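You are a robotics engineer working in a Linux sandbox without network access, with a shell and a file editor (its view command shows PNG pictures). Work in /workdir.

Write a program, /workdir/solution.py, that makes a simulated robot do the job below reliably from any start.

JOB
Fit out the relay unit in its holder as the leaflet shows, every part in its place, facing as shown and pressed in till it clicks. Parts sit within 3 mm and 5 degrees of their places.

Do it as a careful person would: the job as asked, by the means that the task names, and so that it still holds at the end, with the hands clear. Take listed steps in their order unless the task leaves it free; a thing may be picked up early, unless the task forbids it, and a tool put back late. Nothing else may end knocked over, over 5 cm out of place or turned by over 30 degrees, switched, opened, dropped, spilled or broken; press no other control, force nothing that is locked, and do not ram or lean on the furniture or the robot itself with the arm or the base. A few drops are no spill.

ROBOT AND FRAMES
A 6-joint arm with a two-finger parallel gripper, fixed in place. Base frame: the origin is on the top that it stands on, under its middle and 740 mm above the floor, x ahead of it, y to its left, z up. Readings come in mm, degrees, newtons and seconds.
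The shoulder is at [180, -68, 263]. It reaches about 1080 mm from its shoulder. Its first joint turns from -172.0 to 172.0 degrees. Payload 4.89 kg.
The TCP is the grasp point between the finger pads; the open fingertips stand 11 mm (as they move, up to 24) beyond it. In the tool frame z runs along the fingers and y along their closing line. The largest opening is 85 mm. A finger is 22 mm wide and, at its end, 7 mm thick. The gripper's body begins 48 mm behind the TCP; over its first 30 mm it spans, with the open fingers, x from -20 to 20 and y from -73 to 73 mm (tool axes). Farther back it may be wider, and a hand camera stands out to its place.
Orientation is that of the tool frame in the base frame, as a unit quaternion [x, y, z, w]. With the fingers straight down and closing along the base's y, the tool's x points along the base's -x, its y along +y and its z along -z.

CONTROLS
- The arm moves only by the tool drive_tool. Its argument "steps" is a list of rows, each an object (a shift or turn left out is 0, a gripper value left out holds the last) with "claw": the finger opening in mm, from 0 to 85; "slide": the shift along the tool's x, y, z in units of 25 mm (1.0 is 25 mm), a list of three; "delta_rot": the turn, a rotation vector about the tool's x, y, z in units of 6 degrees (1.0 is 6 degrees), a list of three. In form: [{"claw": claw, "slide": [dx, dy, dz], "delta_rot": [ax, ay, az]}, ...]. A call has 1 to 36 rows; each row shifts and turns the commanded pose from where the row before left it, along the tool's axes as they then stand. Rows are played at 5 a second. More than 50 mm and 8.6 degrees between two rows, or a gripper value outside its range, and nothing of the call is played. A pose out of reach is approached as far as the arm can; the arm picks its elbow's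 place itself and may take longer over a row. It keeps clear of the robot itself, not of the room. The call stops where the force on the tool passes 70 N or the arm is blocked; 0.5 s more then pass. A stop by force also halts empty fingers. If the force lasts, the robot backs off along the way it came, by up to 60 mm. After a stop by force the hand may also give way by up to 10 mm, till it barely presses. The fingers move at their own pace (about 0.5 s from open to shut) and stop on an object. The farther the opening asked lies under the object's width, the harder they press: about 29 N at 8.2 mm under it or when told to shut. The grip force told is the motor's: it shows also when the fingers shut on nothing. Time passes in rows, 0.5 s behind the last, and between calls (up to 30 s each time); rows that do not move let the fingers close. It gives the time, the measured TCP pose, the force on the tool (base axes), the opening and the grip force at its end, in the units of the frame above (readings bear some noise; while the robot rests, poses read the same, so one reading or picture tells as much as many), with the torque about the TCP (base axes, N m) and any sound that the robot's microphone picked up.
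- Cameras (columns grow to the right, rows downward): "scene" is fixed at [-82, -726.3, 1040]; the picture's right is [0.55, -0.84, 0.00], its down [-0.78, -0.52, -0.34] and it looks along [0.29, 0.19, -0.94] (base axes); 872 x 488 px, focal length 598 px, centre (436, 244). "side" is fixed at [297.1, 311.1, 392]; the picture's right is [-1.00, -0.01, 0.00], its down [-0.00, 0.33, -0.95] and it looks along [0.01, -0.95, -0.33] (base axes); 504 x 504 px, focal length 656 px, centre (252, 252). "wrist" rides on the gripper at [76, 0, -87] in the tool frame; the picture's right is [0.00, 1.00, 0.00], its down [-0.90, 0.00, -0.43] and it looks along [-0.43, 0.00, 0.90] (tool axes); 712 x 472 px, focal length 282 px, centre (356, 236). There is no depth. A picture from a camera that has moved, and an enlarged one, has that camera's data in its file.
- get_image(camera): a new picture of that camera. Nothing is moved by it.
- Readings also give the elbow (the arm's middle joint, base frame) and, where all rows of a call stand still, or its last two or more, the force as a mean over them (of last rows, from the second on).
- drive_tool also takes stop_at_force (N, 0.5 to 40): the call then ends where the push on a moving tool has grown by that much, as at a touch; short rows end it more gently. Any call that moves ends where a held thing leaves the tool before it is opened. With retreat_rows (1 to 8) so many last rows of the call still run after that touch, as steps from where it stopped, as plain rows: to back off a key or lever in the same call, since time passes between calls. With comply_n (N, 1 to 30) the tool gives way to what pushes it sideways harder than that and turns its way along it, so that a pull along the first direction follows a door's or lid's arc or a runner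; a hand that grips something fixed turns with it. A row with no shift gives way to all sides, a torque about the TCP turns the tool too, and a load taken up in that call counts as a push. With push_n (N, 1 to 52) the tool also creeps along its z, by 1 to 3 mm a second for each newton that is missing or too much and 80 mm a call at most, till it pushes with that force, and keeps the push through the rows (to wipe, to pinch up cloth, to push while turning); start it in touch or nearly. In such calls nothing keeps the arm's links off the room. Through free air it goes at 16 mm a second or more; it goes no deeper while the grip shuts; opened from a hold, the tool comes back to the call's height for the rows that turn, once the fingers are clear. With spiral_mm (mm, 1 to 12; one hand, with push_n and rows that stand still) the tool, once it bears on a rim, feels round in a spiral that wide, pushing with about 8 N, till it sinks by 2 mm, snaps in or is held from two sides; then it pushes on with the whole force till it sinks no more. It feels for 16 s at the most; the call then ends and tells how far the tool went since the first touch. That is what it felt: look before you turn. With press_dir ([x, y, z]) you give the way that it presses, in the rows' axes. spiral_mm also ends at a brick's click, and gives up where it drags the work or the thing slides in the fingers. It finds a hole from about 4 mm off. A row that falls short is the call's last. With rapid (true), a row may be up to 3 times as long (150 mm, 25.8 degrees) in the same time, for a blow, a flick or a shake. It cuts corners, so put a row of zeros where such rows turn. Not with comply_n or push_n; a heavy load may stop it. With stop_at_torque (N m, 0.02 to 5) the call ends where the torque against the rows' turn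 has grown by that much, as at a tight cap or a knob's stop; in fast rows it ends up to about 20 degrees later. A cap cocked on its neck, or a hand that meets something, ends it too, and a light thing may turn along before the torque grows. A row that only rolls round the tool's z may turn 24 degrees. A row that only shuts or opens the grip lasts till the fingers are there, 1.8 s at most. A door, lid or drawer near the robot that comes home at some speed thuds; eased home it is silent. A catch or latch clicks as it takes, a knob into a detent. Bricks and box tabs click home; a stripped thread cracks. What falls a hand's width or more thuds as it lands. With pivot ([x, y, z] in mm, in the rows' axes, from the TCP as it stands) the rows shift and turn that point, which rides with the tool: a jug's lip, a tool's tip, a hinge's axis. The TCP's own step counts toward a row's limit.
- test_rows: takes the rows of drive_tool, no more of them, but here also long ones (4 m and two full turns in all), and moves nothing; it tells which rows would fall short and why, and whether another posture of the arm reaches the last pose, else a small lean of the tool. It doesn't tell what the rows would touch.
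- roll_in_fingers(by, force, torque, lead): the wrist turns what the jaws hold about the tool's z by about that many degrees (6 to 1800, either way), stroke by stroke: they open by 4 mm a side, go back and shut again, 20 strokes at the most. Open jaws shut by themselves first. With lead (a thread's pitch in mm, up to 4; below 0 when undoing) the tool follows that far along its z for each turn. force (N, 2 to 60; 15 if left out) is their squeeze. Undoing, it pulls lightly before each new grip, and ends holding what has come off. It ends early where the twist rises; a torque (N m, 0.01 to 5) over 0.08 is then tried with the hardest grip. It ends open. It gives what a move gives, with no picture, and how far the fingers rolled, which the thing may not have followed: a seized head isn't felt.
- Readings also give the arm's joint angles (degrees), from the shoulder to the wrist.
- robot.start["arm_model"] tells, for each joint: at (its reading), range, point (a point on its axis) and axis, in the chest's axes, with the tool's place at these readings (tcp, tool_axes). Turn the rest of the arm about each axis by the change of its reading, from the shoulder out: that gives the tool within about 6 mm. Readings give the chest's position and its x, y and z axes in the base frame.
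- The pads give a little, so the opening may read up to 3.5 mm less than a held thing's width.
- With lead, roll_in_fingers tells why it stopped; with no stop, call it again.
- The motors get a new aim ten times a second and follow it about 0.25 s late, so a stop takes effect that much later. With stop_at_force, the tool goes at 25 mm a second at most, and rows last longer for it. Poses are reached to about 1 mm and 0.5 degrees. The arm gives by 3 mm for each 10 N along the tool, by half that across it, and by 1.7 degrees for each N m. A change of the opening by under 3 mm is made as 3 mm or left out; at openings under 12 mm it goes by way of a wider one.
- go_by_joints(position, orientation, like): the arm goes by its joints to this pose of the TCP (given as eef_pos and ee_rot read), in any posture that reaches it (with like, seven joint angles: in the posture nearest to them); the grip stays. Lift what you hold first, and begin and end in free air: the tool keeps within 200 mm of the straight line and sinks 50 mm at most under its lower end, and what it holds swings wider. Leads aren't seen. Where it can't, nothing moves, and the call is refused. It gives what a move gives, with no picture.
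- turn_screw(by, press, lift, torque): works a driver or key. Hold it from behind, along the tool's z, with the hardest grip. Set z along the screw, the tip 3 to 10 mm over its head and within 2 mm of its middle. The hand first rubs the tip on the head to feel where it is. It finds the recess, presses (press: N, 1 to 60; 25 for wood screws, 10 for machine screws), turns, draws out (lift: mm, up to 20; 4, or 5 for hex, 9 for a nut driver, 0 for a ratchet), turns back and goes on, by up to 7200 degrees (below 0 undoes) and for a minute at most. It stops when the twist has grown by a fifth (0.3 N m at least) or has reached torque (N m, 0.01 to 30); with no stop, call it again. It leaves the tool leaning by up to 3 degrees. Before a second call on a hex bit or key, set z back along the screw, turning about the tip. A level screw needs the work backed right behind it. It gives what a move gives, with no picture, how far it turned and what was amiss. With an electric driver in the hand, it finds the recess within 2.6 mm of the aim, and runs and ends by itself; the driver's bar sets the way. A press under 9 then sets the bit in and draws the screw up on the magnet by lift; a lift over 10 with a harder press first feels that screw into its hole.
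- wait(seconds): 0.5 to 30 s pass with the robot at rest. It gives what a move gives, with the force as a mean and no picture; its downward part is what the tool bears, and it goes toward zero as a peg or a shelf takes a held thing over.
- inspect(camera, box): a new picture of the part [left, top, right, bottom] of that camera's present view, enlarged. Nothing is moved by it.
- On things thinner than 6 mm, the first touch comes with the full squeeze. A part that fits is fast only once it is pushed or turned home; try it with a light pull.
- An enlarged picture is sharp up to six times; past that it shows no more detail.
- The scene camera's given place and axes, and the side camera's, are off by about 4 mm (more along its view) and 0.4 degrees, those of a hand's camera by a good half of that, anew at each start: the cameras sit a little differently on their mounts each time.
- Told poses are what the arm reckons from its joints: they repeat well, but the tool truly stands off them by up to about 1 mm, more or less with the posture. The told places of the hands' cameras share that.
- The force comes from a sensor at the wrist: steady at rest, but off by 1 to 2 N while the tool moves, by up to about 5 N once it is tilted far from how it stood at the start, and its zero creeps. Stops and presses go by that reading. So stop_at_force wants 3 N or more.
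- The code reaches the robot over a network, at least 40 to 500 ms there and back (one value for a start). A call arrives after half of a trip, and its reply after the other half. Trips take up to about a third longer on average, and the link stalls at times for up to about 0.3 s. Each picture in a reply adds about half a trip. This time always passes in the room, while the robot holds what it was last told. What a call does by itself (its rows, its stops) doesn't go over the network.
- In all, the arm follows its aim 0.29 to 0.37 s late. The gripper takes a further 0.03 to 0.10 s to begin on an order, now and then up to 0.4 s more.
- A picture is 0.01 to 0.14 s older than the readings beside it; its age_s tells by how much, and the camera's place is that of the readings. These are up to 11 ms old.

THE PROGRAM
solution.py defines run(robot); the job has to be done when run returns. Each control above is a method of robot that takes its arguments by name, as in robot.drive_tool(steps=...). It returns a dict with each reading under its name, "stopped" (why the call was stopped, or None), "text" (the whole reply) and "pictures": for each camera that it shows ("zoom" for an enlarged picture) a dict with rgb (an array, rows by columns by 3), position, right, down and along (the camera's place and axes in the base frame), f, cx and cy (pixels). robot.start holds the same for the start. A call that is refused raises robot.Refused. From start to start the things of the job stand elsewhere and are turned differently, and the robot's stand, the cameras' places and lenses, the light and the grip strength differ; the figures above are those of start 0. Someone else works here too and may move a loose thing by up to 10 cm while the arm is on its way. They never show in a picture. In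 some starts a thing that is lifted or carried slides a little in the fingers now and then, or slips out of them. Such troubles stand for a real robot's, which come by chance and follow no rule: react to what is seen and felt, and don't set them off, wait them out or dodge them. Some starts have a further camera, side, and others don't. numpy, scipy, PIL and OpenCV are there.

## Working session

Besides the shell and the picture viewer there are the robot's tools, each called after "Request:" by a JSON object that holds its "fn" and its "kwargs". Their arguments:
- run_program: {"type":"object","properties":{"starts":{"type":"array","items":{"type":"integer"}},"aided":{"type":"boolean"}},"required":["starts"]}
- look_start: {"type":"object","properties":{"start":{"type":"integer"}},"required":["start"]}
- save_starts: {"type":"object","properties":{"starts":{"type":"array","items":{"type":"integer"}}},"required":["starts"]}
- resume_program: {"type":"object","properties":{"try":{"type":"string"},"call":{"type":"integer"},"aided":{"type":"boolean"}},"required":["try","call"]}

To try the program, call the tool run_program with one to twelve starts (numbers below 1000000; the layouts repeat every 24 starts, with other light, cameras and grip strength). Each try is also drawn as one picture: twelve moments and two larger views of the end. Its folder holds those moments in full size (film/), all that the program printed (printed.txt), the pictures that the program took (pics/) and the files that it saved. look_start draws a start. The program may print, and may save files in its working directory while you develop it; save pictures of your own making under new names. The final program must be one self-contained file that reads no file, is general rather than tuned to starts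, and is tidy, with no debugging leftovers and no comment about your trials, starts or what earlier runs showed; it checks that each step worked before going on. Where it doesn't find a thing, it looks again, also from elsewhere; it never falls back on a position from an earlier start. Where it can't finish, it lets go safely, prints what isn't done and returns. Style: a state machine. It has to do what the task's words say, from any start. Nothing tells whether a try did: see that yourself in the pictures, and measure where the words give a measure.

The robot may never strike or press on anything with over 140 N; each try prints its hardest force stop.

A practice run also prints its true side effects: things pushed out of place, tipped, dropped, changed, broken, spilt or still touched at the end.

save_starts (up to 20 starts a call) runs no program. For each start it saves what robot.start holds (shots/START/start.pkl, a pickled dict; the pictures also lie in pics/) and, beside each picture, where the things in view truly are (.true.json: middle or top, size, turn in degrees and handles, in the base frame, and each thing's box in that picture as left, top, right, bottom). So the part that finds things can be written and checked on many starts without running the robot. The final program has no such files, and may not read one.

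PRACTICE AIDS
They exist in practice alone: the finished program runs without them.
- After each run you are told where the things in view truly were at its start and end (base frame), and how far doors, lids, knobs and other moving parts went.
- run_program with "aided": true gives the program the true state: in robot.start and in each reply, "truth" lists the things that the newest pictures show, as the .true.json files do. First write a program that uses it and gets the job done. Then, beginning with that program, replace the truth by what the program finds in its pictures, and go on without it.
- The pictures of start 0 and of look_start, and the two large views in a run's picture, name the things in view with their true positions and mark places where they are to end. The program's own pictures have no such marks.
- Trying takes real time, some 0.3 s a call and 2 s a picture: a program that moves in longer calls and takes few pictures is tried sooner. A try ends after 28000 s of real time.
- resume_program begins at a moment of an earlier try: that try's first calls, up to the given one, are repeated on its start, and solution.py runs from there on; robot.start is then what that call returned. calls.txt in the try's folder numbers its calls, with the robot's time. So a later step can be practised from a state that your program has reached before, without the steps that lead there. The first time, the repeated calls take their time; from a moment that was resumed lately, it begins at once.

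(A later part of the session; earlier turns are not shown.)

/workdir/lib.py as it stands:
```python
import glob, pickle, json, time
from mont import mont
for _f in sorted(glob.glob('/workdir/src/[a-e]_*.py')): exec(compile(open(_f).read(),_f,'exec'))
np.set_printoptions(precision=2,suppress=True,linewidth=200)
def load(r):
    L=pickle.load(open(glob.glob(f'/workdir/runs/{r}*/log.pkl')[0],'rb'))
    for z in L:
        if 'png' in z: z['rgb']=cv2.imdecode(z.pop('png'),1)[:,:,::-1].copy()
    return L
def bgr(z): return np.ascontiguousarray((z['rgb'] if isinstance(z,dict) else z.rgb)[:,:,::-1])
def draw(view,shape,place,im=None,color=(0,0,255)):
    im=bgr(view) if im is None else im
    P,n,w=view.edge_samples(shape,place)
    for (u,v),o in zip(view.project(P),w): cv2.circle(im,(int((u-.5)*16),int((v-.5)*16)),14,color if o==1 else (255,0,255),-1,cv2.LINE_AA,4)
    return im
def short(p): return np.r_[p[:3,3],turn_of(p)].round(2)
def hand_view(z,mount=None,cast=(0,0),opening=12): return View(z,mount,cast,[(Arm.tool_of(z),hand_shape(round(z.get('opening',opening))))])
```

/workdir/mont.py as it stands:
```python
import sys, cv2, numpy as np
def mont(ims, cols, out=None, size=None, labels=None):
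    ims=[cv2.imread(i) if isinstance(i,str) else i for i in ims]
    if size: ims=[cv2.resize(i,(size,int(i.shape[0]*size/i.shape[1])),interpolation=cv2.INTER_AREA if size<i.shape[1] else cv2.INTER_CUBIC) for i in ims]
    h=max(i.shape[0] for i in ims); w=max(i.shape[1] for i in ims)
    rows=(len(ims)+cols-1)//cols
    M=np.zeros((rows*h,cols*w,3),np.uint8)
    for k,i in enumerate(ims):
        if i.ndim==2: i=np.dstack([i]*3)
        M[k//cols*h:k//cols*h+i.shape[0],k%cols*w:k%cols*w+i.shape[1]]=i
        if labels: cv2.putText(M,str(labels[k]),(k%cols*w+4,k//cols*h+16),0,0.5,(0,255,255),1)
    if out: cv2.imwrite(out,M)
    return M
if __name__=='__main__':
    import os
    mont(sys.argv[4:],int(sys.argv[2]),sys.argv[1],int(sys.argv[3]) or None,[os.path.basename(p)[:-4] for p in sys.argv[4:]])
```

```bash
cd /workdir; ls; wc -l src/*.py x_job.py dev_hooks.py lib.py; cat src/a_geometry.py src/b_things.py
```

```text
__pycache__
ba.pkl
ba.py
ba2.py
base_explore.py
board.pkl
build.sh
cal.pkl
dev_hooks.py
dots.pkl
fitboard.py
fitdims.py
fitparts.py
fitparts2.py
lg.py
lib.py
m0.npy
mont.py
parts0.pkl
parts1.pkl
pics
runs
shots
solution.py
src
start0
t1.py
t10.py
t2.py
t3.py
t4.py
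t5.py
t6.py
t7.py
t8.py
t9.py
v
x_job.py
x_survey.py
  235 src/a_geometry.py
  144 src/b_things.py
  333 src/c_vision.py
  178 src/d_arm.py
   72 src/e_plan.py
  178 x_job.py
   57 dev_hooks.py
   17 lib.py
 1214 total
from functools import lru_cache
from itertools import product

import cv2
import numpy as np
from scipy.spatial.transform import Rotation


# --------------------------------------------------------------------------------------
# Poses (4 x 4 matrices; mm and degrees)
# --------------------------------------------------------------------------------------

UP = np.array([0.0, 0.0, 1.0])


def turn(vector):
    return Rotation.from_rotvec(np.asarray(vector, float), degrees=True).as_matrix()


def turn_of(matrix):
    return Rotation.from_matrix(matrix[:3, :3]).as_rotvec(degrees=True)


def pose(place=(0, 0, 0), axes=None):
    result = np.eye(4)
    result[:3, 3] = place
    if axes is not None:
        result[:3, :3] = axes
    return result


def flat_pose(x, y, z, yaw):
    return pose((x, y, z), turn((0, 0, yaw)))


def inverse(frame):
    return pose(-frame[:3, :3].T @ frame[:3, 3], frame[:3, :3].T)


def carry(frame, points):
    return np.asarray(points, float) @ frame[:3, :3].T + frame[:3, 3]


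def shifted(frame, by):
    return pose(frame[:3, 3] + by, frame[:3, :3])


def nudged(frame, step):
    """The frame shifted by step[:3] and turned about its origin by step[3:] (outer axes)."""
    return pose(frame[:3, 3] + step[:3], turn(step[3:]) @ frame[:3, :3])


def unit(vectors):
    vectors = np.asarray(vectors, float)
    return vectors / np.maximum(np.linalg.norm(vectors, axis=-1, keepdims=True), 1e-9)


def heading(vector):
    return np.degrees(np.arctan2(vector[1], vector[0]))


def wrapped(angle):
    return (angle + 180.0) % 360.0 - 180.0


def apart(a, b):
    """Distance and angle between two poses."""
    return np.linalg.norm(a[:3, 3] - b[:3, 3]), np.linalg.norm(turn_of(inverse(a) @ b))


# --------------------------------------------------------------------------------------
# Shapes: unions of convex solids, with the edges and faces that a camera sees of them
# --------------------------------------------------------------------------------------

def rectangle(width, depth, x=0.0, y=0.0):
    return np.array([(-1, -1), (1, -1), (1, 1), (-1, 1)]) * (width / 2, depth / 2) + (x, y)


def keyed(width, depth, cut, x=0.0, y=0.0):
    """A rectangle with its two rear corners cut off."""
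    w, d = width / 2, depth / 2
    outline = [(-w, -d), (w, -d), (w, d - cut), (w - cut, d), (cut - w, d), (-w, d - cut)]
    return np.array(outline) + (x, y)


def circle(diameter, x=0.0, y=0.0, corners=24):
    angles = np.arange(corners) * 2 * np.pi / corners
    return np.c_[np.cos(angles), np.sin(angles)] * diameter / 2 + (x, y)


class Solid:
    """An upright convex prism; fillet is the radius of its edges."""

    def __init__(self, outline, bottom, top, paint, fillet=0.0, top_outline=None):
        n = len(outline)
        upper = outline if top_outline is None else top_outline
        self.paint, self.fillet = paint, fillet
        self.corners = np.r_[np.c_[outline, np.full(n, bottom)], np.c_[upper, np.full(n, top)]]
        self.faces = [list(range(n))[::-1], list(range(n, 2 * n))]
        self.faces += [[i, (i + 1) % n, n + (i + 1) % n, n + i] for i in range(n)]
        rings = [self.corners[face] for face in self.faces]
        self.normals = unit([np.cross(r[1] - r[0], r[2] - r[1]) for r in rings])
        self.offsets = np.array([normal @ r[0] for normal, r in zip(self.normals, rings)])
        self.edges = []
        for i in range(n):
            j = (i + 1) % n
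            self.edges += [(i, j, 0, 2 + i), (n + i, n + j, 1, 2 + i), (j, n + j, 2 + i, 2 + j)]

    def depth(self, points):
        """How far the points lie inside (below zero: at least that far outside)."""
        return -(points @ self.normals.T - self.offsets).max(axis=-1)

    def hides(self, eye, points, margin):
        """Which points lie behind this solid, grown by margin, as seen from eye."""
        start = self.normals @ eye - self.offsets - margin
        rate = (points - eye) @ self.normals.T
        rate = np.where(np.abs(rate) < 1e-9, 1e-9, rate)
        along = -start / rate
        enter = np.where(rate < 0, along, 0.0).max(axis=1)
        leave = np.where(rate > 0, along, 1.0).min(axis=1)
        return enter < np.minimum(leave, 1.0)


class Mark:
    """A flat patch on a face: a label, a hole, a screw head."""

    def __init__(self, corners, normal, paint):
        self.corners, self.normal, self.paint = np.array(corners, float), np.array(normal, float), paint


def top_mark(outline, z, paint):
    return Mark(np.c_[outline, np.full(len(outline), z)], UP, paint)


def front_mark(outline, y, paint):
    return Mark(np.c_[outline[:, 0], np.full(len(outline), y), outline[:, 1]], (0, -1, 0), paint)


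def spots_on(corners, spacing):
    """Points spread evenly over a flat convex polygon, clear of its rim."""
    middle = corners.mean(axis=0)
    along = unit(corners[1] - corners[0])
    normal = unit(np.cross(along, corners[2] - corners[1]))
    axes = np.array([along, np.cross(normal, along)])
    flat = (corners - middle) @ axes.T
    ticks = []
    for low, high in zip(flat.min(axis=0), flat.max(axis=0)):
        count = max(1, round((high - low) / spacing))
        ticks.append(low + (high - low) * (np.arange(count) + 0.5) / count)
    grid = np.stack(np.meshgrid(*ticks), axis=-1).reshape(-1, 2)
    inside = [cv2.pointPolygonTest(flat.astype(np.float32), tuple(spot), True) > 0.5 for spot in grid]
    return middle + grid[inside] @ axes


class Shape:
    """Solids and marks, sampled along their edges and over their faces."""

    def __init__(self, solids, marks=(), spacing=1.0, faces=True):
        self.solids, self.marks = list(solids), list(marks)
        self.corners = np.concatenate([solid.corners for solid in self.solids])
        self.middle = (self.corners.min(axis=0) + self.corners.max(axis=0)) / 2
        self.radius = np.linalg.norm(self.corners - self.middle, axis=1).max()
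        self.sample_edges(spacing)
        if faces:
            self.sample_faces(3 * spacing)

    def sample_edges(self, spacing):
        lines = []
        for number, solid in enumerate(self.solids):
            for i, j, a, b in solid.edges:
                lines.append((solid.corners[i], solid.corners[j], solid.normals[a], solid.normals[b],
                              solid.fillet, number))
        for mark in self.marks:
            for a, b in zip(mark.corners, np.roll(mark.corners, -1, axis=0)):
                lines.append((a, b, mark.normal, mark.normal, 0.0, -1))
        rows = []
        for a, b, left, right, fillet, owner in lines:
            length = np.linalg.norm(b - a)
            count, rim = max(1, int(length / spacing)), min(0.5, (fillet + 0.3) / length)
            for t in rim + (1 - 2 * rim) * (np.arange(count) + 0.5) / count:
                rows.append(np.r_[a + (b - a) * t, (b - a) / length, left, right, fillet, owner])
        rows = np.array(rows)
        self.points, self.runs, self.left, self.right = (rows[:, k:k + 3] for k in (0, 3, 6, 9))
        self.fillets, self.owners = rows[:, 12], rows[:, 13].astype(int)
        self.bend = np.sum(self.left * self.right, axis=1)

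    def sample_faces(self, spacing):
        rows = []
        for mark in self.marks:
            rows += [(spot, mark.normal, -1, mark.paint) for spot in spots_on(mark.corners, spacing)]
        marked = np.array([row[0] for row in rows]).reshape(-1, 3)
        for number, solid in enumerate(self.solids):
            for face, normal in zip(solid.faces, solid.normals):
                rows += [(spot, normal, number, solid.paint) for spot in spots_on(solid.corners[face], spacing)
                         if np.all(np.linalg.norm(marked - spot, axis=1) > spacing)]
        self.spots, self.facing, self.spot_owners, self.paints = (np.array(column) for column in zip(*rows))

    def hidden(self, eye, points, owners):
        result = np.zeros(len(points), bool)
        for number, solid in enumerate(self.solids):
            result |= solid.hides(eye, points, -0.04) & (owners != number)
        return result

    def seen_edges(self, eye):
        """Index, place and 'is on the outline' of the edge samples that show from eye."""
        sight = unit(eye - self.points)
        left, right = np.sum(sight * self.left, axis=1), np.sum(sight * self.right, axis=1)
        outline = (left > 0) != (right > 0)
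        crease = (np.minimum(left, right) > 0.12) & (self.bend < 0.9)
        mark = (self.owners < 0) & (left > 0.25)
        middle = unit(self.left + self.right)
        grazing = unit(np.cross(sight, self.runs))
        grazing *= np.sign(np.sum(grazing * middle, axis=1))[:, None]
        core = self.points - self.fillets[:, None] * (self.left + self.right) / (1 + self.bend)[:, None]
        points = core + self.fillets[:, None] * np.where(outline[:, None], grazing, middle)
        index = np.flatnonzero(outline | crease | mark)
        index = index[~self.hidden(eye, self.points[index], self.owners[index])]
        return index, points[index], outline[index]

    def seen_spots(self, eye):
        """Index of the face samples that show from eye."""
        index = np.flatnonzero(np.sum(unit(eye - self.spots) * self.facing, axis=1) > 0.3)
        return index[~self.hidden(eye, self.spots[index], self.spot_owners[index])]


def gap(first, second, enough=10.0):
    """The room between two (place, shape), told up to 'enough'; below zero they overlap."""
    least = enough
    for (place, shape), (other_place, other) in ((first, second), (second, first)):
        points = carry(inverse(other_place) @ place, shape.points)
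        low, high = other.corners.min(axis=0) - enough, other.corners.max(axis=0) + enough
        points = points[np.all((points > low) & (points < high), axis=1)]
        if len(points):
            least = min(least, *(-solid.depth(points).max() for solid in other.solids))
    return least


# --------------------------------------------------------------------------------------
# The parts, the board and the order of the leaflet
# A part's frame stands under its foot; x runs along the board, y to the board's rear.
# --------------------------------------------------------------------------------------

TRAY_FLOOR = 4.0
BOARD_TOP = 19.5
SOCKET_FLOOR = 20.75
SOCKET_RIM = 27.0


class Kind:
    """A kind of part. body is the box (x, y, z ranges) that the jaws may take it by, and
    period the turn about z after which its outline repeats."""

    def __init__(self, name, shape, body, period=360, stands_at=TRAY_FLOOR):
        self.name, self.shape, self.body = name, shape, np.array(body, float)
        self.period, self.stands_at = period, stands_at


def relay(paint):
    shape = Shape([Solid(keyed(12.7, 29, 4), 0, 6.2, "black"),
                   Solid(rectangle(12.6, 25, 0, -2), 6.2, 26.5, paint, 0.8),
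                   Solid(rectangle(10.1, 5.7, 0, -11.1), 26.5, 27, "white")])
    return Kind(paint + " relay", shape, [(-6.3, 6.3), (-14.5, 10.5), (6.2, 26.5)])


def block(name, width, poles, paint):
    places = (np.arange(poles) - (poles - 1) / 2) * 7.6
    holes = [front_mark(rectangle(4.6, 6.2, x, 13.7), -7.46, "black") for x in places]
    screws = [top_mark(circle(4.0, x, 1.3, 12), 23.9, "steel") for x in places]
    shape = Shape([Solid(keyed(width, 10.8, 3.9), 0, 6.5, paint),
                   Solid(rectangle(width - 0.2, 14.9), 6.5, 23.6, paint, 0.8)], holes + screws)
    return Kind(name, shape, [(0.1 - width / 2, width / 2 - 0.1), (-7.45, 7.45), (6.5, 23.6)])


def fuse(paint):
    shape = Shape([Solid(rectangle(19, 5.4), 6.5, 19, paint, 0.8)])
    return Kind(paint + " fuse", shape, [(-9.5, 9.5), (-2.7, 2.7), (6.5, 19)], 180, TRAY_FLOOR + 3)


def processor():
    shape = Shape([Solid(keyed(36, 10, 4), 0, 6.9, "black"),
                   Solid(rectangle(43.8, 23.9), 6.9, 8.4, "blue", 0.2),
                   Solid(rectangle(30.9, 21, -4.4), 8.4, 17.1, "steel", 0.8),
                   Solid(rectangle(5.3, 7.9, 17.2), 8.4, 10.5, "black", 0.6)])
    return Kind("processor module", shape, [(-19.85, 11.05), (-10.5, 10.5), (8.4, 17.1)])


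def buzzer():
    shape = Shape([Solid(circle(15.8, corners=12), 0, 6.5, "black"),
                   Solid(circle(23), 6.5, 17.75, "cream"),
                   Solid(circle(23), 17.75, 18.75, "cream", top_outline=circle(21))],
                  [top_mark(circle(3.7, corners=12), 18.75, "black")])
    return Kind("buzzer", shape, [(-11.5, 11.5), (-11.5, 11.5), (6.5, 17.75)], 30)


def heat_sink():
    fins = [Solid(rectangle(1.5, 24.1, (i - 3.5) * 4.06), 8.3, 26.2, "grey", 0.3) for i in range(8)]
    shape = Shape([Solid(rectangle(26, 18), 0, 5, "grey"),
                   Solid(rectangle(29.8, 24.1), 5, 8.3, "grey", 0.3)] + fins)
    return Kind("heat sink", shape, [(-15, 15), (-12, 12), (5, 26.2)], 180)


def guard():
    shape = Shape([Solid(rectangle(132.3, 44.7), 0, 32.5, "tinted", 0.3)], spacing=2.0)
    return Kind("relay guard", shape, [(-66.15, 66.15), (-22.35, 22.35), (0, 32.5)], 180)


ORANGE_RELAY, BLUE_RELAY = relay("orange"), relay("blue")
TERMINAL, SUPPLY = block("terminal block", 31, 4, "green"), block("supply block", 17, 2, "grey")
YELLOW_FUSE, RED_FUSE = fuse("yellow"), fuse("red")
PROCESSOR, BUZZER, HEAT_SINK, GUARD = processor(), buzzer(), heat_sink(), guard()


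class Step:
    """One part of the leaflet: its kind and its seat in the board's frame."""

    def __init__(self, name, kind, x, y, z=SOCKET_FLOOR):
        self.name, self.kind, self.seat = name, kind, pose((x, y, z))


STEPS = [Step("K1", ORANGE_RELAY, -80, 37), Step("K2", BLUE_RELAY, -48, 37),
         Step("K3", BLUE_RELAY, -16, 37), Step("K4", ORANGE_RELAY, 16, 37),
         Step("U1", PROCESSOR, -64, -10),
         Step("F1", YELLOW_FUSE, -2, -9), Step("F2", RED_FUSE, 34, -9),
         Step("B1", BUZZER, 82, -9), Step("U2", HEAT_SINK, 76, 37),
         Step("X1", TERMINAL, -75, -46), Step("X2", TERMINAL, -20, -46), Step("X3", SUPPLY, 60, -46),
         Step("rails", GUARD, -32, 37)]


def board_sockets():
    sockets = [(keyed(18.5, 34.7, 5.7, x, 37), SOCKET_RIM, "white") for x in (-80, -48, -16, 16)]
    sockets += [(keyed(41.7, 15.7, 5.7, -64, -10), SOCKET_RIM, "white"),
                (rectangle(31.8, 23.7, 76, 37), 25.5, "white"),
                (circle(22, 82, -9, 12), 26.55, "white"),
                (keyed(22.7, 16.7, 5.7, 60, -46), SOCKET_RIM, "white")]
    sockets += [(keyed(36.7, 16.7, 5.7, x, -46), SOCKET_RIM, "green") for x in (-75, -20)]
    sockets += [(rectangle(20, 6.9, x, -9), SOCKET_RIM, "black") for x in (-2, 34)]
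    solids = [Solid(outline, BOARD_TOP, top, paint) for outline, top, paint in sockets]
    for x in (-92.75, 28.75):
        solids += [Solid(rectangle(4.6, 39.2, x, 37), BOARD_TOP, 28, "black"),
                   Solid(rectangle(4.6, 39.2, x, 37), 28, 31, "black", top_outline=rectangle(2, 36, x, 37))]
    return solids


BOARD = Shape(board_sockets(), spacing=1.5)
HOLDER = Solid(rectangle(226, 140), 0, BOARD_TOP - 0.5, "steel")
BOARD_AFAR = Shape(board_sockets() + [Solid(rectangle(212, 121), 0, BOARD_TOP, "green"), HOLDER], spacing=3.0)
BOARD_BODY = Shape(board_sockets() + [HOLDER], spacing=3.0, faces=False)
TRAY_AFAR = Shape([Solid(rectangle(200, 250), 0, 12, "white")], spacing=6.0)
TRAY = Shape([Solid(rectangle(200, 250), 0, TRAY_FLOOR, "white")]
             + [Solid(rectangle(6, 250, x), 0, 12, "white") for x in (-97, 97)]
             + [Solid(rectangle(200, 6, 0, y), 0, 12, "white") for y in (-122, 122)], spacing=4.0, faces=False)
FUSE_SLOT = Shape([Solid(rectangle(26, 14), 0, 7, "black")], spacing=2.0, faces=False)


# --------------------------------------------------------------------------------------
# The hand, in the tool frame
# --------------------------------------------------------------------------------------

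CAMERA_ON_TOOL = pose((75.67, 0.06, -86.94), turn((0, -25.5, 0)) @ turn((0, 0, 90)))
WIDEST = 85.0


def fingertip(opening):
    """How far the fingertips stand beyond the TCP."""
    return np.sqrt(57.5 ** 2 - (opening / 2 - 5.6) ** 2) - 33.0


@lru_cache(maxsize=None)
def hand_shape(opening):
    tip, half = fingertip(opening), opening / 2
    solids = [Solid(rectangle(40, 146), -78, -48, "black"), Solid(circle(86, corners=8), -200, -72, "black"),
              Solid(rectangle(76, 50, 63), -112, -62, "black")]
    for side in (-1, 1):
        def section(width, inner, outer):
            return rectangle(width, outer - inner, 0, side * (inner + outer) / 2)
        solids += [Solid(section(22, half, half + 7.5), tip - 37.5, tip, "black"),
                   Solid(section(16, half + 7, half + 14), tip - 37.5, tip - 11, "black"),
                   Solid(section(40, 0, 73), -48, tip - 37.5, "black", top_outline=section(40, half + 2, half + 24))]
    return Shape(solids, spacing=3.0, faces=False)
```

```bash
cd /workdir; cat src/c_vision.py
```

```text
# --------------------------------------------------------------------------------------
# Pictures, and fitting a shape to their edges
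# --------------------------------------------------------------------------------------

EDGE_NOISE = 0.3

# Each paint: its palest and its fullest tint as (log R/G, log B/G), the scatter about them,
# and its least and greatest brightness as a log ratio to the picture's bright parts.
PAINTS = {
    "orange": ((0.22, -0.16), (0.75, -0.75), 0.12, -1.3, 1.0),
    "red": ((0.40, -0.02), (1.80, -0.12), 0.14, -1.3, 1.0),
    "yellow": ((0.08, -0.45), (0.22, -2.20), 0.13, -1.3, 1.0),
    "green": ((-0.22, -0.16), (-1.10, -0.75), 0.10, -1.6, 1.0),
    "blue": ((-0.12, 0.20), (-0.85, 0.80), 0.10, -1.7, 1.0),
    "cream": ((0.02, -0.07), (0.05, -0.13), 0.035, -0.7, 1.0),
    "tinted": ((-0.07, 0.02), (-0.20, 0.06), 0.035, -0.9, 0.4),
    "grey": ((0.00, 0.01), (-0.04, 0.06), 0.05, -1.6, -0.1),
    "steel": ((0.00, 0.00), (-0.04, 0.03), 0.07, -2.0, 1.0),
    "white": ((0.00, 0.00), (0.02, -0.06), 0.09, -0.5, 1.0),
    "black": ((0.00, 0.00), (-0.05, 0.05), 0.15, -4.0, -1.0),
}


def camera_pose(picture):
    axes = np.c_[picture["right"], picture["down"], picture["along"]]
    return pose(picture["position"], Rotation.from_matrix(axes).as_matrix())


def sample(image, pixels):
    x, y = (np.atleast_2d(pixels[..., k] - 0.5).astype(np.float32) for k in (0, 1))
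    values = cv2.remap(image, x, y, cv2.INTER_LINEAR, borderMode=cv2.BORDER_REPLICATE)
    return values.reshape(pixels.shape[:-1] + image.shape[2:])


class View:
    """A picture and its camera. blockers are (place, shape) that may hide what is sought."""

    def __init__(self, picture, mount=None, cast=(0.0, 0.0), blockers=()):
        self.rgb, self.cast = picture["rgb"], np.array(cast)
        self.bright = np.log(np.percentile(self.rgb[::3, ::3].max(axis=2), 90) + 8.0)
        self.tone = cv2.GaussianBlur(np.sqrt(self.rgb.astype(np.float32) + 4), (0, 0), 0.8)
        grain = np.median(np.linalg.norm(self.tone[::3, 2::3] - self.tone[::3, :-2:3], axis=2))
        self.faint = max(0.2, 3 * grain)
        self.told = camera_pose(picture)
        self.frame = self.told if mount is None else self.told @ mount
        self.focal, self.centre = picture["f"], np.array([picture["cx"], picture["cy"]], float)
        self.size = np.array(self.rgb.shape[1::-1], float)
        self.blockers = list(blockers)

    @property
    def eye(self):
        return self.frame[:3, 3]

    def local(self, points):
        return (points - self.eye) @ self.frame[:3, :3]

    def project(self, points):
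        local = self.local(points)
        return local[..., :2] / np.maximum(local[..., 2:], 1e-3) * self.focal + self.centre

    def shows(self, points, margin=0.8):
        """Which points lie in the picture and behind no blocker."""
        pixels = self.project(points)
        result = np.all((pixels > 4) & (pixels < self.size - 4), axis=1)
        for place, shape in self.blockers:
            back = inverse(place)
            eye, near = carry(back, self.eye), carry(back, points)
            for solid in shape.solids:
                if solid.depth(eye) < -margin:
                    result &= ~solid.hides(eye, near, margin)
        return result

    def clear(self):
        """A mask of the picture, 255 where no blocker stands."""
        mask = np.full(self.rgb.shape[:2], 255, np.uint8)
        for place, shape in self.blockers:
            for solid in shape.solids:
                corners = carry(place, solid.corners)
                if self.local(corners)[:, 2].min() > 5:
                    cv2.fillConvexPoly(mask, cv2.convexHull(self.project(corners).astype(np.int32)), 0)
        return mask

    def tints(self, colours):
        logs = np.log(colours.astype(np.float32) + 8)
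        return logs[..., ::2] - logs[..., 1:2] - self.cast, logs.max(axis=-1) - self.bright

    def likeness(self, colours, paint):
        """How much each colour looks like the paint, from 0 to 1."""
        pale, full, scatter, darkest, brightest = PAINTS[paint]
        tints, light = self.tints(colours)
        tints, span = tints - pale, np.subtract(full, pale)
        share = np.clip(tints @ span / (span @ span), 0, 1)
        off = np.linalg.norm(tints - share[..., None] * span, axis=-1) / (scatter * (1 + share * np.linalg.norm(span)))
        beyond = np.maximum(np.maximum(darkest - light, light - brightest), 0) / 0.15
        return np.exp(-0.5 * (off ** 2 + beyond ** 2)).astype(np.float32)

    def edge_samples(self, shape, place):
        """Places, picture normals and weights of the shape's edge samples in this picture."""
        index, points, outline = shape.seen_edges(carry(inverse(place), self.eye))
        points, runs = carry(place, points), shape.runs[index] @ place[:3, :3].T
        runs = unit(self.project(points + 0.1 * runs) - self.project(points))
        weights = np.where(outline | (shape.owners[index] < 0), 1.0, 0.3)
        keep = self.shows(points)
        return points[keep], np.c_[-runs[:, 1], runs[:, 0]][keep], weights[keep]

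    def edge_misses(self, shape, place, reach):
        """For each edge sample: its place, the way that moves it across its edge in the picture,
        how far it lies off the picture's nearest edge (mm), that edge's strength, and a weight."""
        points, normals, weights = self.edge_samples(shape, place)
        if not len(points):
            return points, points, weights, weights, weights
        local, pixels = self.local(points), self.project(points)
        scale = self.focal / local[:, 2]
        span = max(2.0, reach * np.median(scale))
        steps = np.arange(-span - 1.5, span + 1.6, 0.5)
        line = pixels[:, None] + normals[:, None] * steps[None, :, None]
        runs = np.c_[normals[:, 1], -normals[:, 0]][:, None]
        profile = sum(sample(self.tone, line + runs * shift) for shift in (-2, 0, 2)) / 3
        slope, steps = np.linalg.norm(profile[:, 4:] - profile[:, :-4], axis=2), steps[3:-3]
        before, here, after = slope[:, :-2], slope[:, 1:-1], slope[:, 2:]
        peak = (here >= before) & (here > after) & (here > self.faint)
        merit = peak * np.minimum(here, 1.5) * np.exp(-0.5 * (steps / (0.6 * span)) ** 2)
        best = np.arange(len(points)), merit.argmax(axis=1)
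        before, here, after = before[best], here[best], after[best]
        offset = steps[best[1]] + 0.25 * (before - after) / np.minimum(before - 2 * here + after, -1e-6)
        strength = np.where(merit[best] > 0, np.minimum(here, 1.0), 0.0)
        pulls = np.c_[normals, -np.sum(normals * local[:, :2], axis=1) / local[:, 2]] @ self.frame[:3, :3].T
        return points, pulls, np.where(strength > 0, -offset / scale, 0.0), strength, weights

    def support(self, shape, place):
        """The share of the shape's edges that the picture bears out, and how many there are."""
        points, _, misses, strength, weights = self.edge_misses(shape, place, 0.6)
        if not len(points):
            return 0.0, 0.0
        allowed = np.maximum(0.3, 1.0 * self.local(points)[:, 2] / self.focal)
        borne = np.minimum(strength / (2 * self.faint), 1.0) * np.exp(-0.5 * (misses / allowed) ** 4)
        return np.average(borne, weights=weights), weights.sum()

    def paint_match(self, shape, place):
        """How well the picture's colours are those of the shape's faces, and how many show."""
        index = shape.seen_spots(carry(inverse(place), self.eye))
        index = index[self.shows(carry(place, shape.spots[index]))]
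        if not len(index):
            return 0.0, 0.0
        colours, paints = sample(self.rgb, self.project(carry(place, shape.spots[index]))), shape.paints[index]
        groups = [self.likeness(colours[paints == paint], paint) for paint in np.unique(paints)]
        return np.average([g.mean() for g in groups], weights=[len(g) ** 0.5 for g in groups]), len(index)


def motion_rows(points, pulls, about):
    """How each miss grows with a shift (mm) and a turn (degrees) in the frame 'about'."""
    levers = np.radians(np.cross(points - about[:3, 3], pulls))
    return np.c_[pulls @ about[:3, :3], levers @ about[:3, :3]]


def robust_step(rows, misses, weights, state, spread, reach):
    """The step that best cancels the misses, while the state keeps within its spread of zero."""
    step = np.zeros(len(state))
    for _ in range(5):
        trust = weights / (1 + ((misses + rows @ step) / (0.3 * reach)) ** 2) / EDGE_NOISE ** 2
        normal = rows.T @ (rows * trust[:, None]) + np.diag(spread ** -2.0)
        step = -np.linalg.solve(normal, rows.T @ (trust * misses) + state / spread ** 2)
    return step


def moved(place, state, about):
    return about @ pose(state[:3], turn(state[3:6])) @ inverse(about) @ place


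def fit(views, shape, place, spread, reaches, about=None):
    """The place near the given one where the shape's edges best meet those of the pictures.
    spread says how far it may be off, along and about the axes of 'about' (or its own)."""
    about = place if about is None else about
    state, spread = np.zeros(6), np.array(spread, float)
    for reach in reaches:
        found = [view.edge_misses(shape, moved(place, state, about), reach) for view in views]
        points, pulls, misses, strength, weights = (np.concatenate(column) for column in zip(*found))
        rows = motion_rows(points, pulls, shifted(about, about[:3, :3] @ state[:3]))
        state += robust_step(rows, misses, strength * weights, state, spread, reach)
    return moved(place, state, about)


def support(views, shape, place):
    shares, counts = np.array([view.support(shape, place) for view in views]).T
    return float(shares @ counts / max(counts.sum(), 20.0))


def paint_match(views, shape, place):
    shares, counts = np.array([view.paint_match(shape, place) for view in views]).T
    return float(shares @ counts / max(counts.sum(), 1.0))


def merit(views, shape, place):
    """From 0 to 1: how surely the pictures show the shape at this place."""
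    return support(views, shape, place) * (0.25 + 0.75 * paint_match(views, shape, place))


class Sweep:
    """Searches a level area for shapes, on a grid of places and turns. The pictures are laid
    onto the level of each edge and face that a shape shows from above."""

    DIRECTIONS = 8

    def __init__(self, views, centre, half_size, cell, reach):
        self.views, self.centre, self.cell = views, centre, cell
        self.inner = np.ceil(np.array(half_size) / cell).astype(int)
        self.border = int(reach / cell) + 2
        self.size = 2 * (self.inner + self.border) + 1
        self.maps, self.soft = {}, {}
        for view, fineness in product(views, (1, 2)):
            blur = 0.4 * cell / fineness * view.focal / np.linalg.norm(view.eye - centre[:3, 3])
            self.soft[view, fineness] = cv2.GaussianBlur(np.dstack([view.rgb, view.clear()]), (0, 0), max(blur, 0.5))

    def laid(self, view, level, fineness):
        """The picture and the mask of what it shows, on the grid at this level."""
        step = self.cell / fineness
        corner = -(self.inner + self.border) * self.cell
        size = tuple(int(n) for n in self.size * fineness)
        origin = view.local(carry(self.centre, (*corner, 0)) * (1, 1, 0) + UP * level * self.cell)
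        axes = view.frame[:3, :3].T @ self.centre[:3, :2] * step
        lens = np.array([[view.focal, 0, view.centre[0] - 0.5], [0, view.focal, view.centre[1] - 0.5], [0, 0, 1]])
        laid = cv2.warpPerspective(self.soft[view, fineness], lens @ np.c_[axes, origin], size, flags=cv2.INTER_LINEAR | cv2.WARP_INVERSE_MAP)
        return laid[..., :3], cv2.erode(laid[..., 3], np.ones((3, 3))) > 250

    def blend(self, layers):
        total = sum(layer * shown for layer, shown in layers)
        count = sum(shown.astype(np.float32) for _, shown in layers)
        return np.where(count > 0, total / np.maximum(count, 1), 0.2).astype(np.float32)

    def edge_maps(self, level):
        if level not in self.maps:
            layers = []
            for view in self.views:
                colours, shown = self.laid(view, level, 2)
                tone = np.sqrt(colours.astype(np.float32) + 4)
                dx, dy = cv2.Sobel(tone, -1, 1, 0, scale=0.25), cv2.Sobel(tone, -1, 0, 1, scale=0.25)
                xx, xy, yy = ((a * b).sum(axis=2) for a, b in ((dx, dx), (dx, dy), (dy, dy)))
                slope = np.sqrt(xx + yy)
                strength, doubled = slope ** 2 / (slope ** 2 + 0.5), np.arctan2(2 * xy, xx - yy)
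                responses = [strength * np.maximum(np.cos(doubled - 2 * np.pi * k / self.DIRECTIONS), 0) ** 2
                             for k in range(self.DIRECTIONS)]
                layers.append((np.array([cv2.dilate(r, np.ones((3, 3)))[::2, ::2] for r in responses]), shown[::2, ::2]))
            self.maps[level] = self.blend(layers)
        return self.maps[level]

    def paint_map(self, level, paint):
        if (level, paint) not in self.maps:
            layers = [self.laid(view, level, 1) for view in self.views]
            self.maps[level, paint] = self.blend([(view.likeness(colours, paint), shown)
                                                  for view, (colours, shown) in zip(self.views, layers)])
        return self.maps[level, paint]

    def mean_over(self, points, maps):
        """For each place on the grid, the mean of the maps at the points set off from it."""
        width, height = 2 * self.inner + 1
        total = np.zeros((height, width), np.float32)
        for (x, y), layer in zip(np.rint(points[:, :2] / self.cell).astype(int) + self.border, maps):
            total += layer[y:y + height, x:x + width]
        return total / len(points)

    def best(self, shape, rest, count, turns=(0, 360), apart_by=None):
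        """The likeliest (score, place) of the shape, lying as in 'rest' but for a shift and a yaw."""
        above = carry(inverse(rest), carry(rest, shape.middle) + 3000 * UP)
        index, points, _ = shape.seen_edges(above)
        points, runs = carry(rest, points), shape.runs[index] @ rest[:3, :3].T
        level = np.flatnonzero(np.abs(runs[:, 2]) < 0.5)
        level = level[::1 + len(level) // 90]
        points, runs = points[level], runs[level]
        index = shape.seen_spots(above)
        index = index[::1 + len(index) // 90]
        spots = carry(rest, shape.spots[index])
        edges = [self.edge_maps(round(z / self.cell)) for z in points[:, 2]]
        paints = [self.paint_map(round(z / self.cell), paint) for z, paint in zip(spots[:, 2], shape.paints[index])]
        scores, yaws = 0.0, 0.0
        for yaw in np.arange(*turns, min(10.0, np.degrees(1.5 * self.cell / shape.radius))):
            spin = turn((0, 0, yaw))
            normals = np.rint((heading(spin @ runs.T) + 90) * self.DIRECTIONS / 180).astype(int) % self.DIRECTIONS
            score = self.mean_over(points @ spin.T, [maps[k] for maps, k in zip(edges, normals)])
            score *= 0.25 + 0.75 * self.mean_over(spots @ spin.T, paints)
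            scores, yaws = np.maximum(score, scores), np.where(score > scores, yaw, yaws)
        found = []
        for _ in range(count):
            row, column = np.unravel_index(scores.argmax(), scores.shape)
            x, y = (np.array([column, row]) - self.inner) * self.cell
            place = self.centre @ flat_pose(x, y, -self.centre[2, 3], yaws[row, column]) @ rest
            found.append((float(scores[row, column]), place))
            cv2.circle(scores, (int(column), int(row)), int((apart_by or 0.5 * shape.radius) / self.cell), 0, -1)
        return found


def pinpoint(views, shape, guess, within, turned_by=10, spins=(0,)):
    """The merit and place of a shape that rests near the guess, or is spun from it by one of spins."""
    middle = carry(guess, shape.middle) * (1, 1, 0)
    sweep = Sweep(views, pose(middle), (within, within), max(0.8, shape.radius / 50), 1.1 * shape.radius)
    found = []
    for spin in spins:
        for _, rough in sweep.best(shape, shifted(guess, -middle), 3, (spin - turned_by, spin + turned_by), 2.0):
            place = fit(views, shape, rough, (1.5, 1.5, 0.4, 0.3, 0.3, 3), (1.0, 0.7, 0.5), pose(carry(rough, shape.middle)))
            found.append((merit(views, shape, place), place))
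    return max(found, key=lambda option: option[0])


def calibrate(views, board):
    """Fits the board's place and the hand camera's true seat together; returns both. Each
    picture also gets a small shift of its own, for the arm's error in that posture."""
    sightings = []
    for view in views:
        rough = Sweep([view], board, (10, 10), 1.5, 110).best(BOARD, np.eye(4), 1, (-4, 4))[0][1]
        sightings.append(fit([view], BOARD, rough, (3, 3, 4, 0.3, 0.3, 2), (2.0, 1.5, 1.0, 0.7)))
    board = flat_pose(*sightings[0][:2, 3], 0, np.median([wrapped(heading(s[:3, 0]) - heading(board[:3, 0]))
                                                          for s in sightings]) + heading(board[:3, 0]))
    shifts = [carry(board, BOARD.middle) - carry(sighting, BOARD.middle) for sighting in sightings]
    state = np.r_[np.zeros(12), np.ravel(shifts)]
    spread = np.r_[10, 10, 0.7, 0.1, 0.1, 3, 3, 3, 3, 0.2, 0.2, 0.2, np.full(3 * len(views), 0.15)]
    for reach in (1.5, 1.0, 0.7, 0.5):
        place, mount, found = moved(board, state, board), pose(state[6:9], turn(state[9:12])), []
        for k, view in enumerate(views):
            view.frame = shifted(view.told @ mount, state[12 + 3 * k:15 + 3 * k])
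            points, pulls, misses, strength, weights = view.edge_misses(BOARD, place, reach)
            own = np.kron(np.eye(len(views))[k], -pulls)
            rows = np.c_[motion_rows(points, pulls, place), -motion_rows(points, pulls, view.frame), own]
            found.append((rows, misses, strength * weights))
        state += robust_step(*(np.concatenate(column) for column in zip(*found)), state, spread, reach)
    return moved(board, state, board), pose(state[6:9], turn(state[9:12]))


def colour_cast(view, trays):
    """The tint that the camera gives to the trays' plain grey."""
    spots = np.concatenate([carry(tray, TRAY_AFAR.spots[TRAY_AFAR.facing[:, 2] > 0.5]) for tray in trays])
    tints, _ = view.tints(sample(view.rgb, view.project(spots[view.shows(spots)])))
    return view.cast + np.median(tints, axis=0)
```

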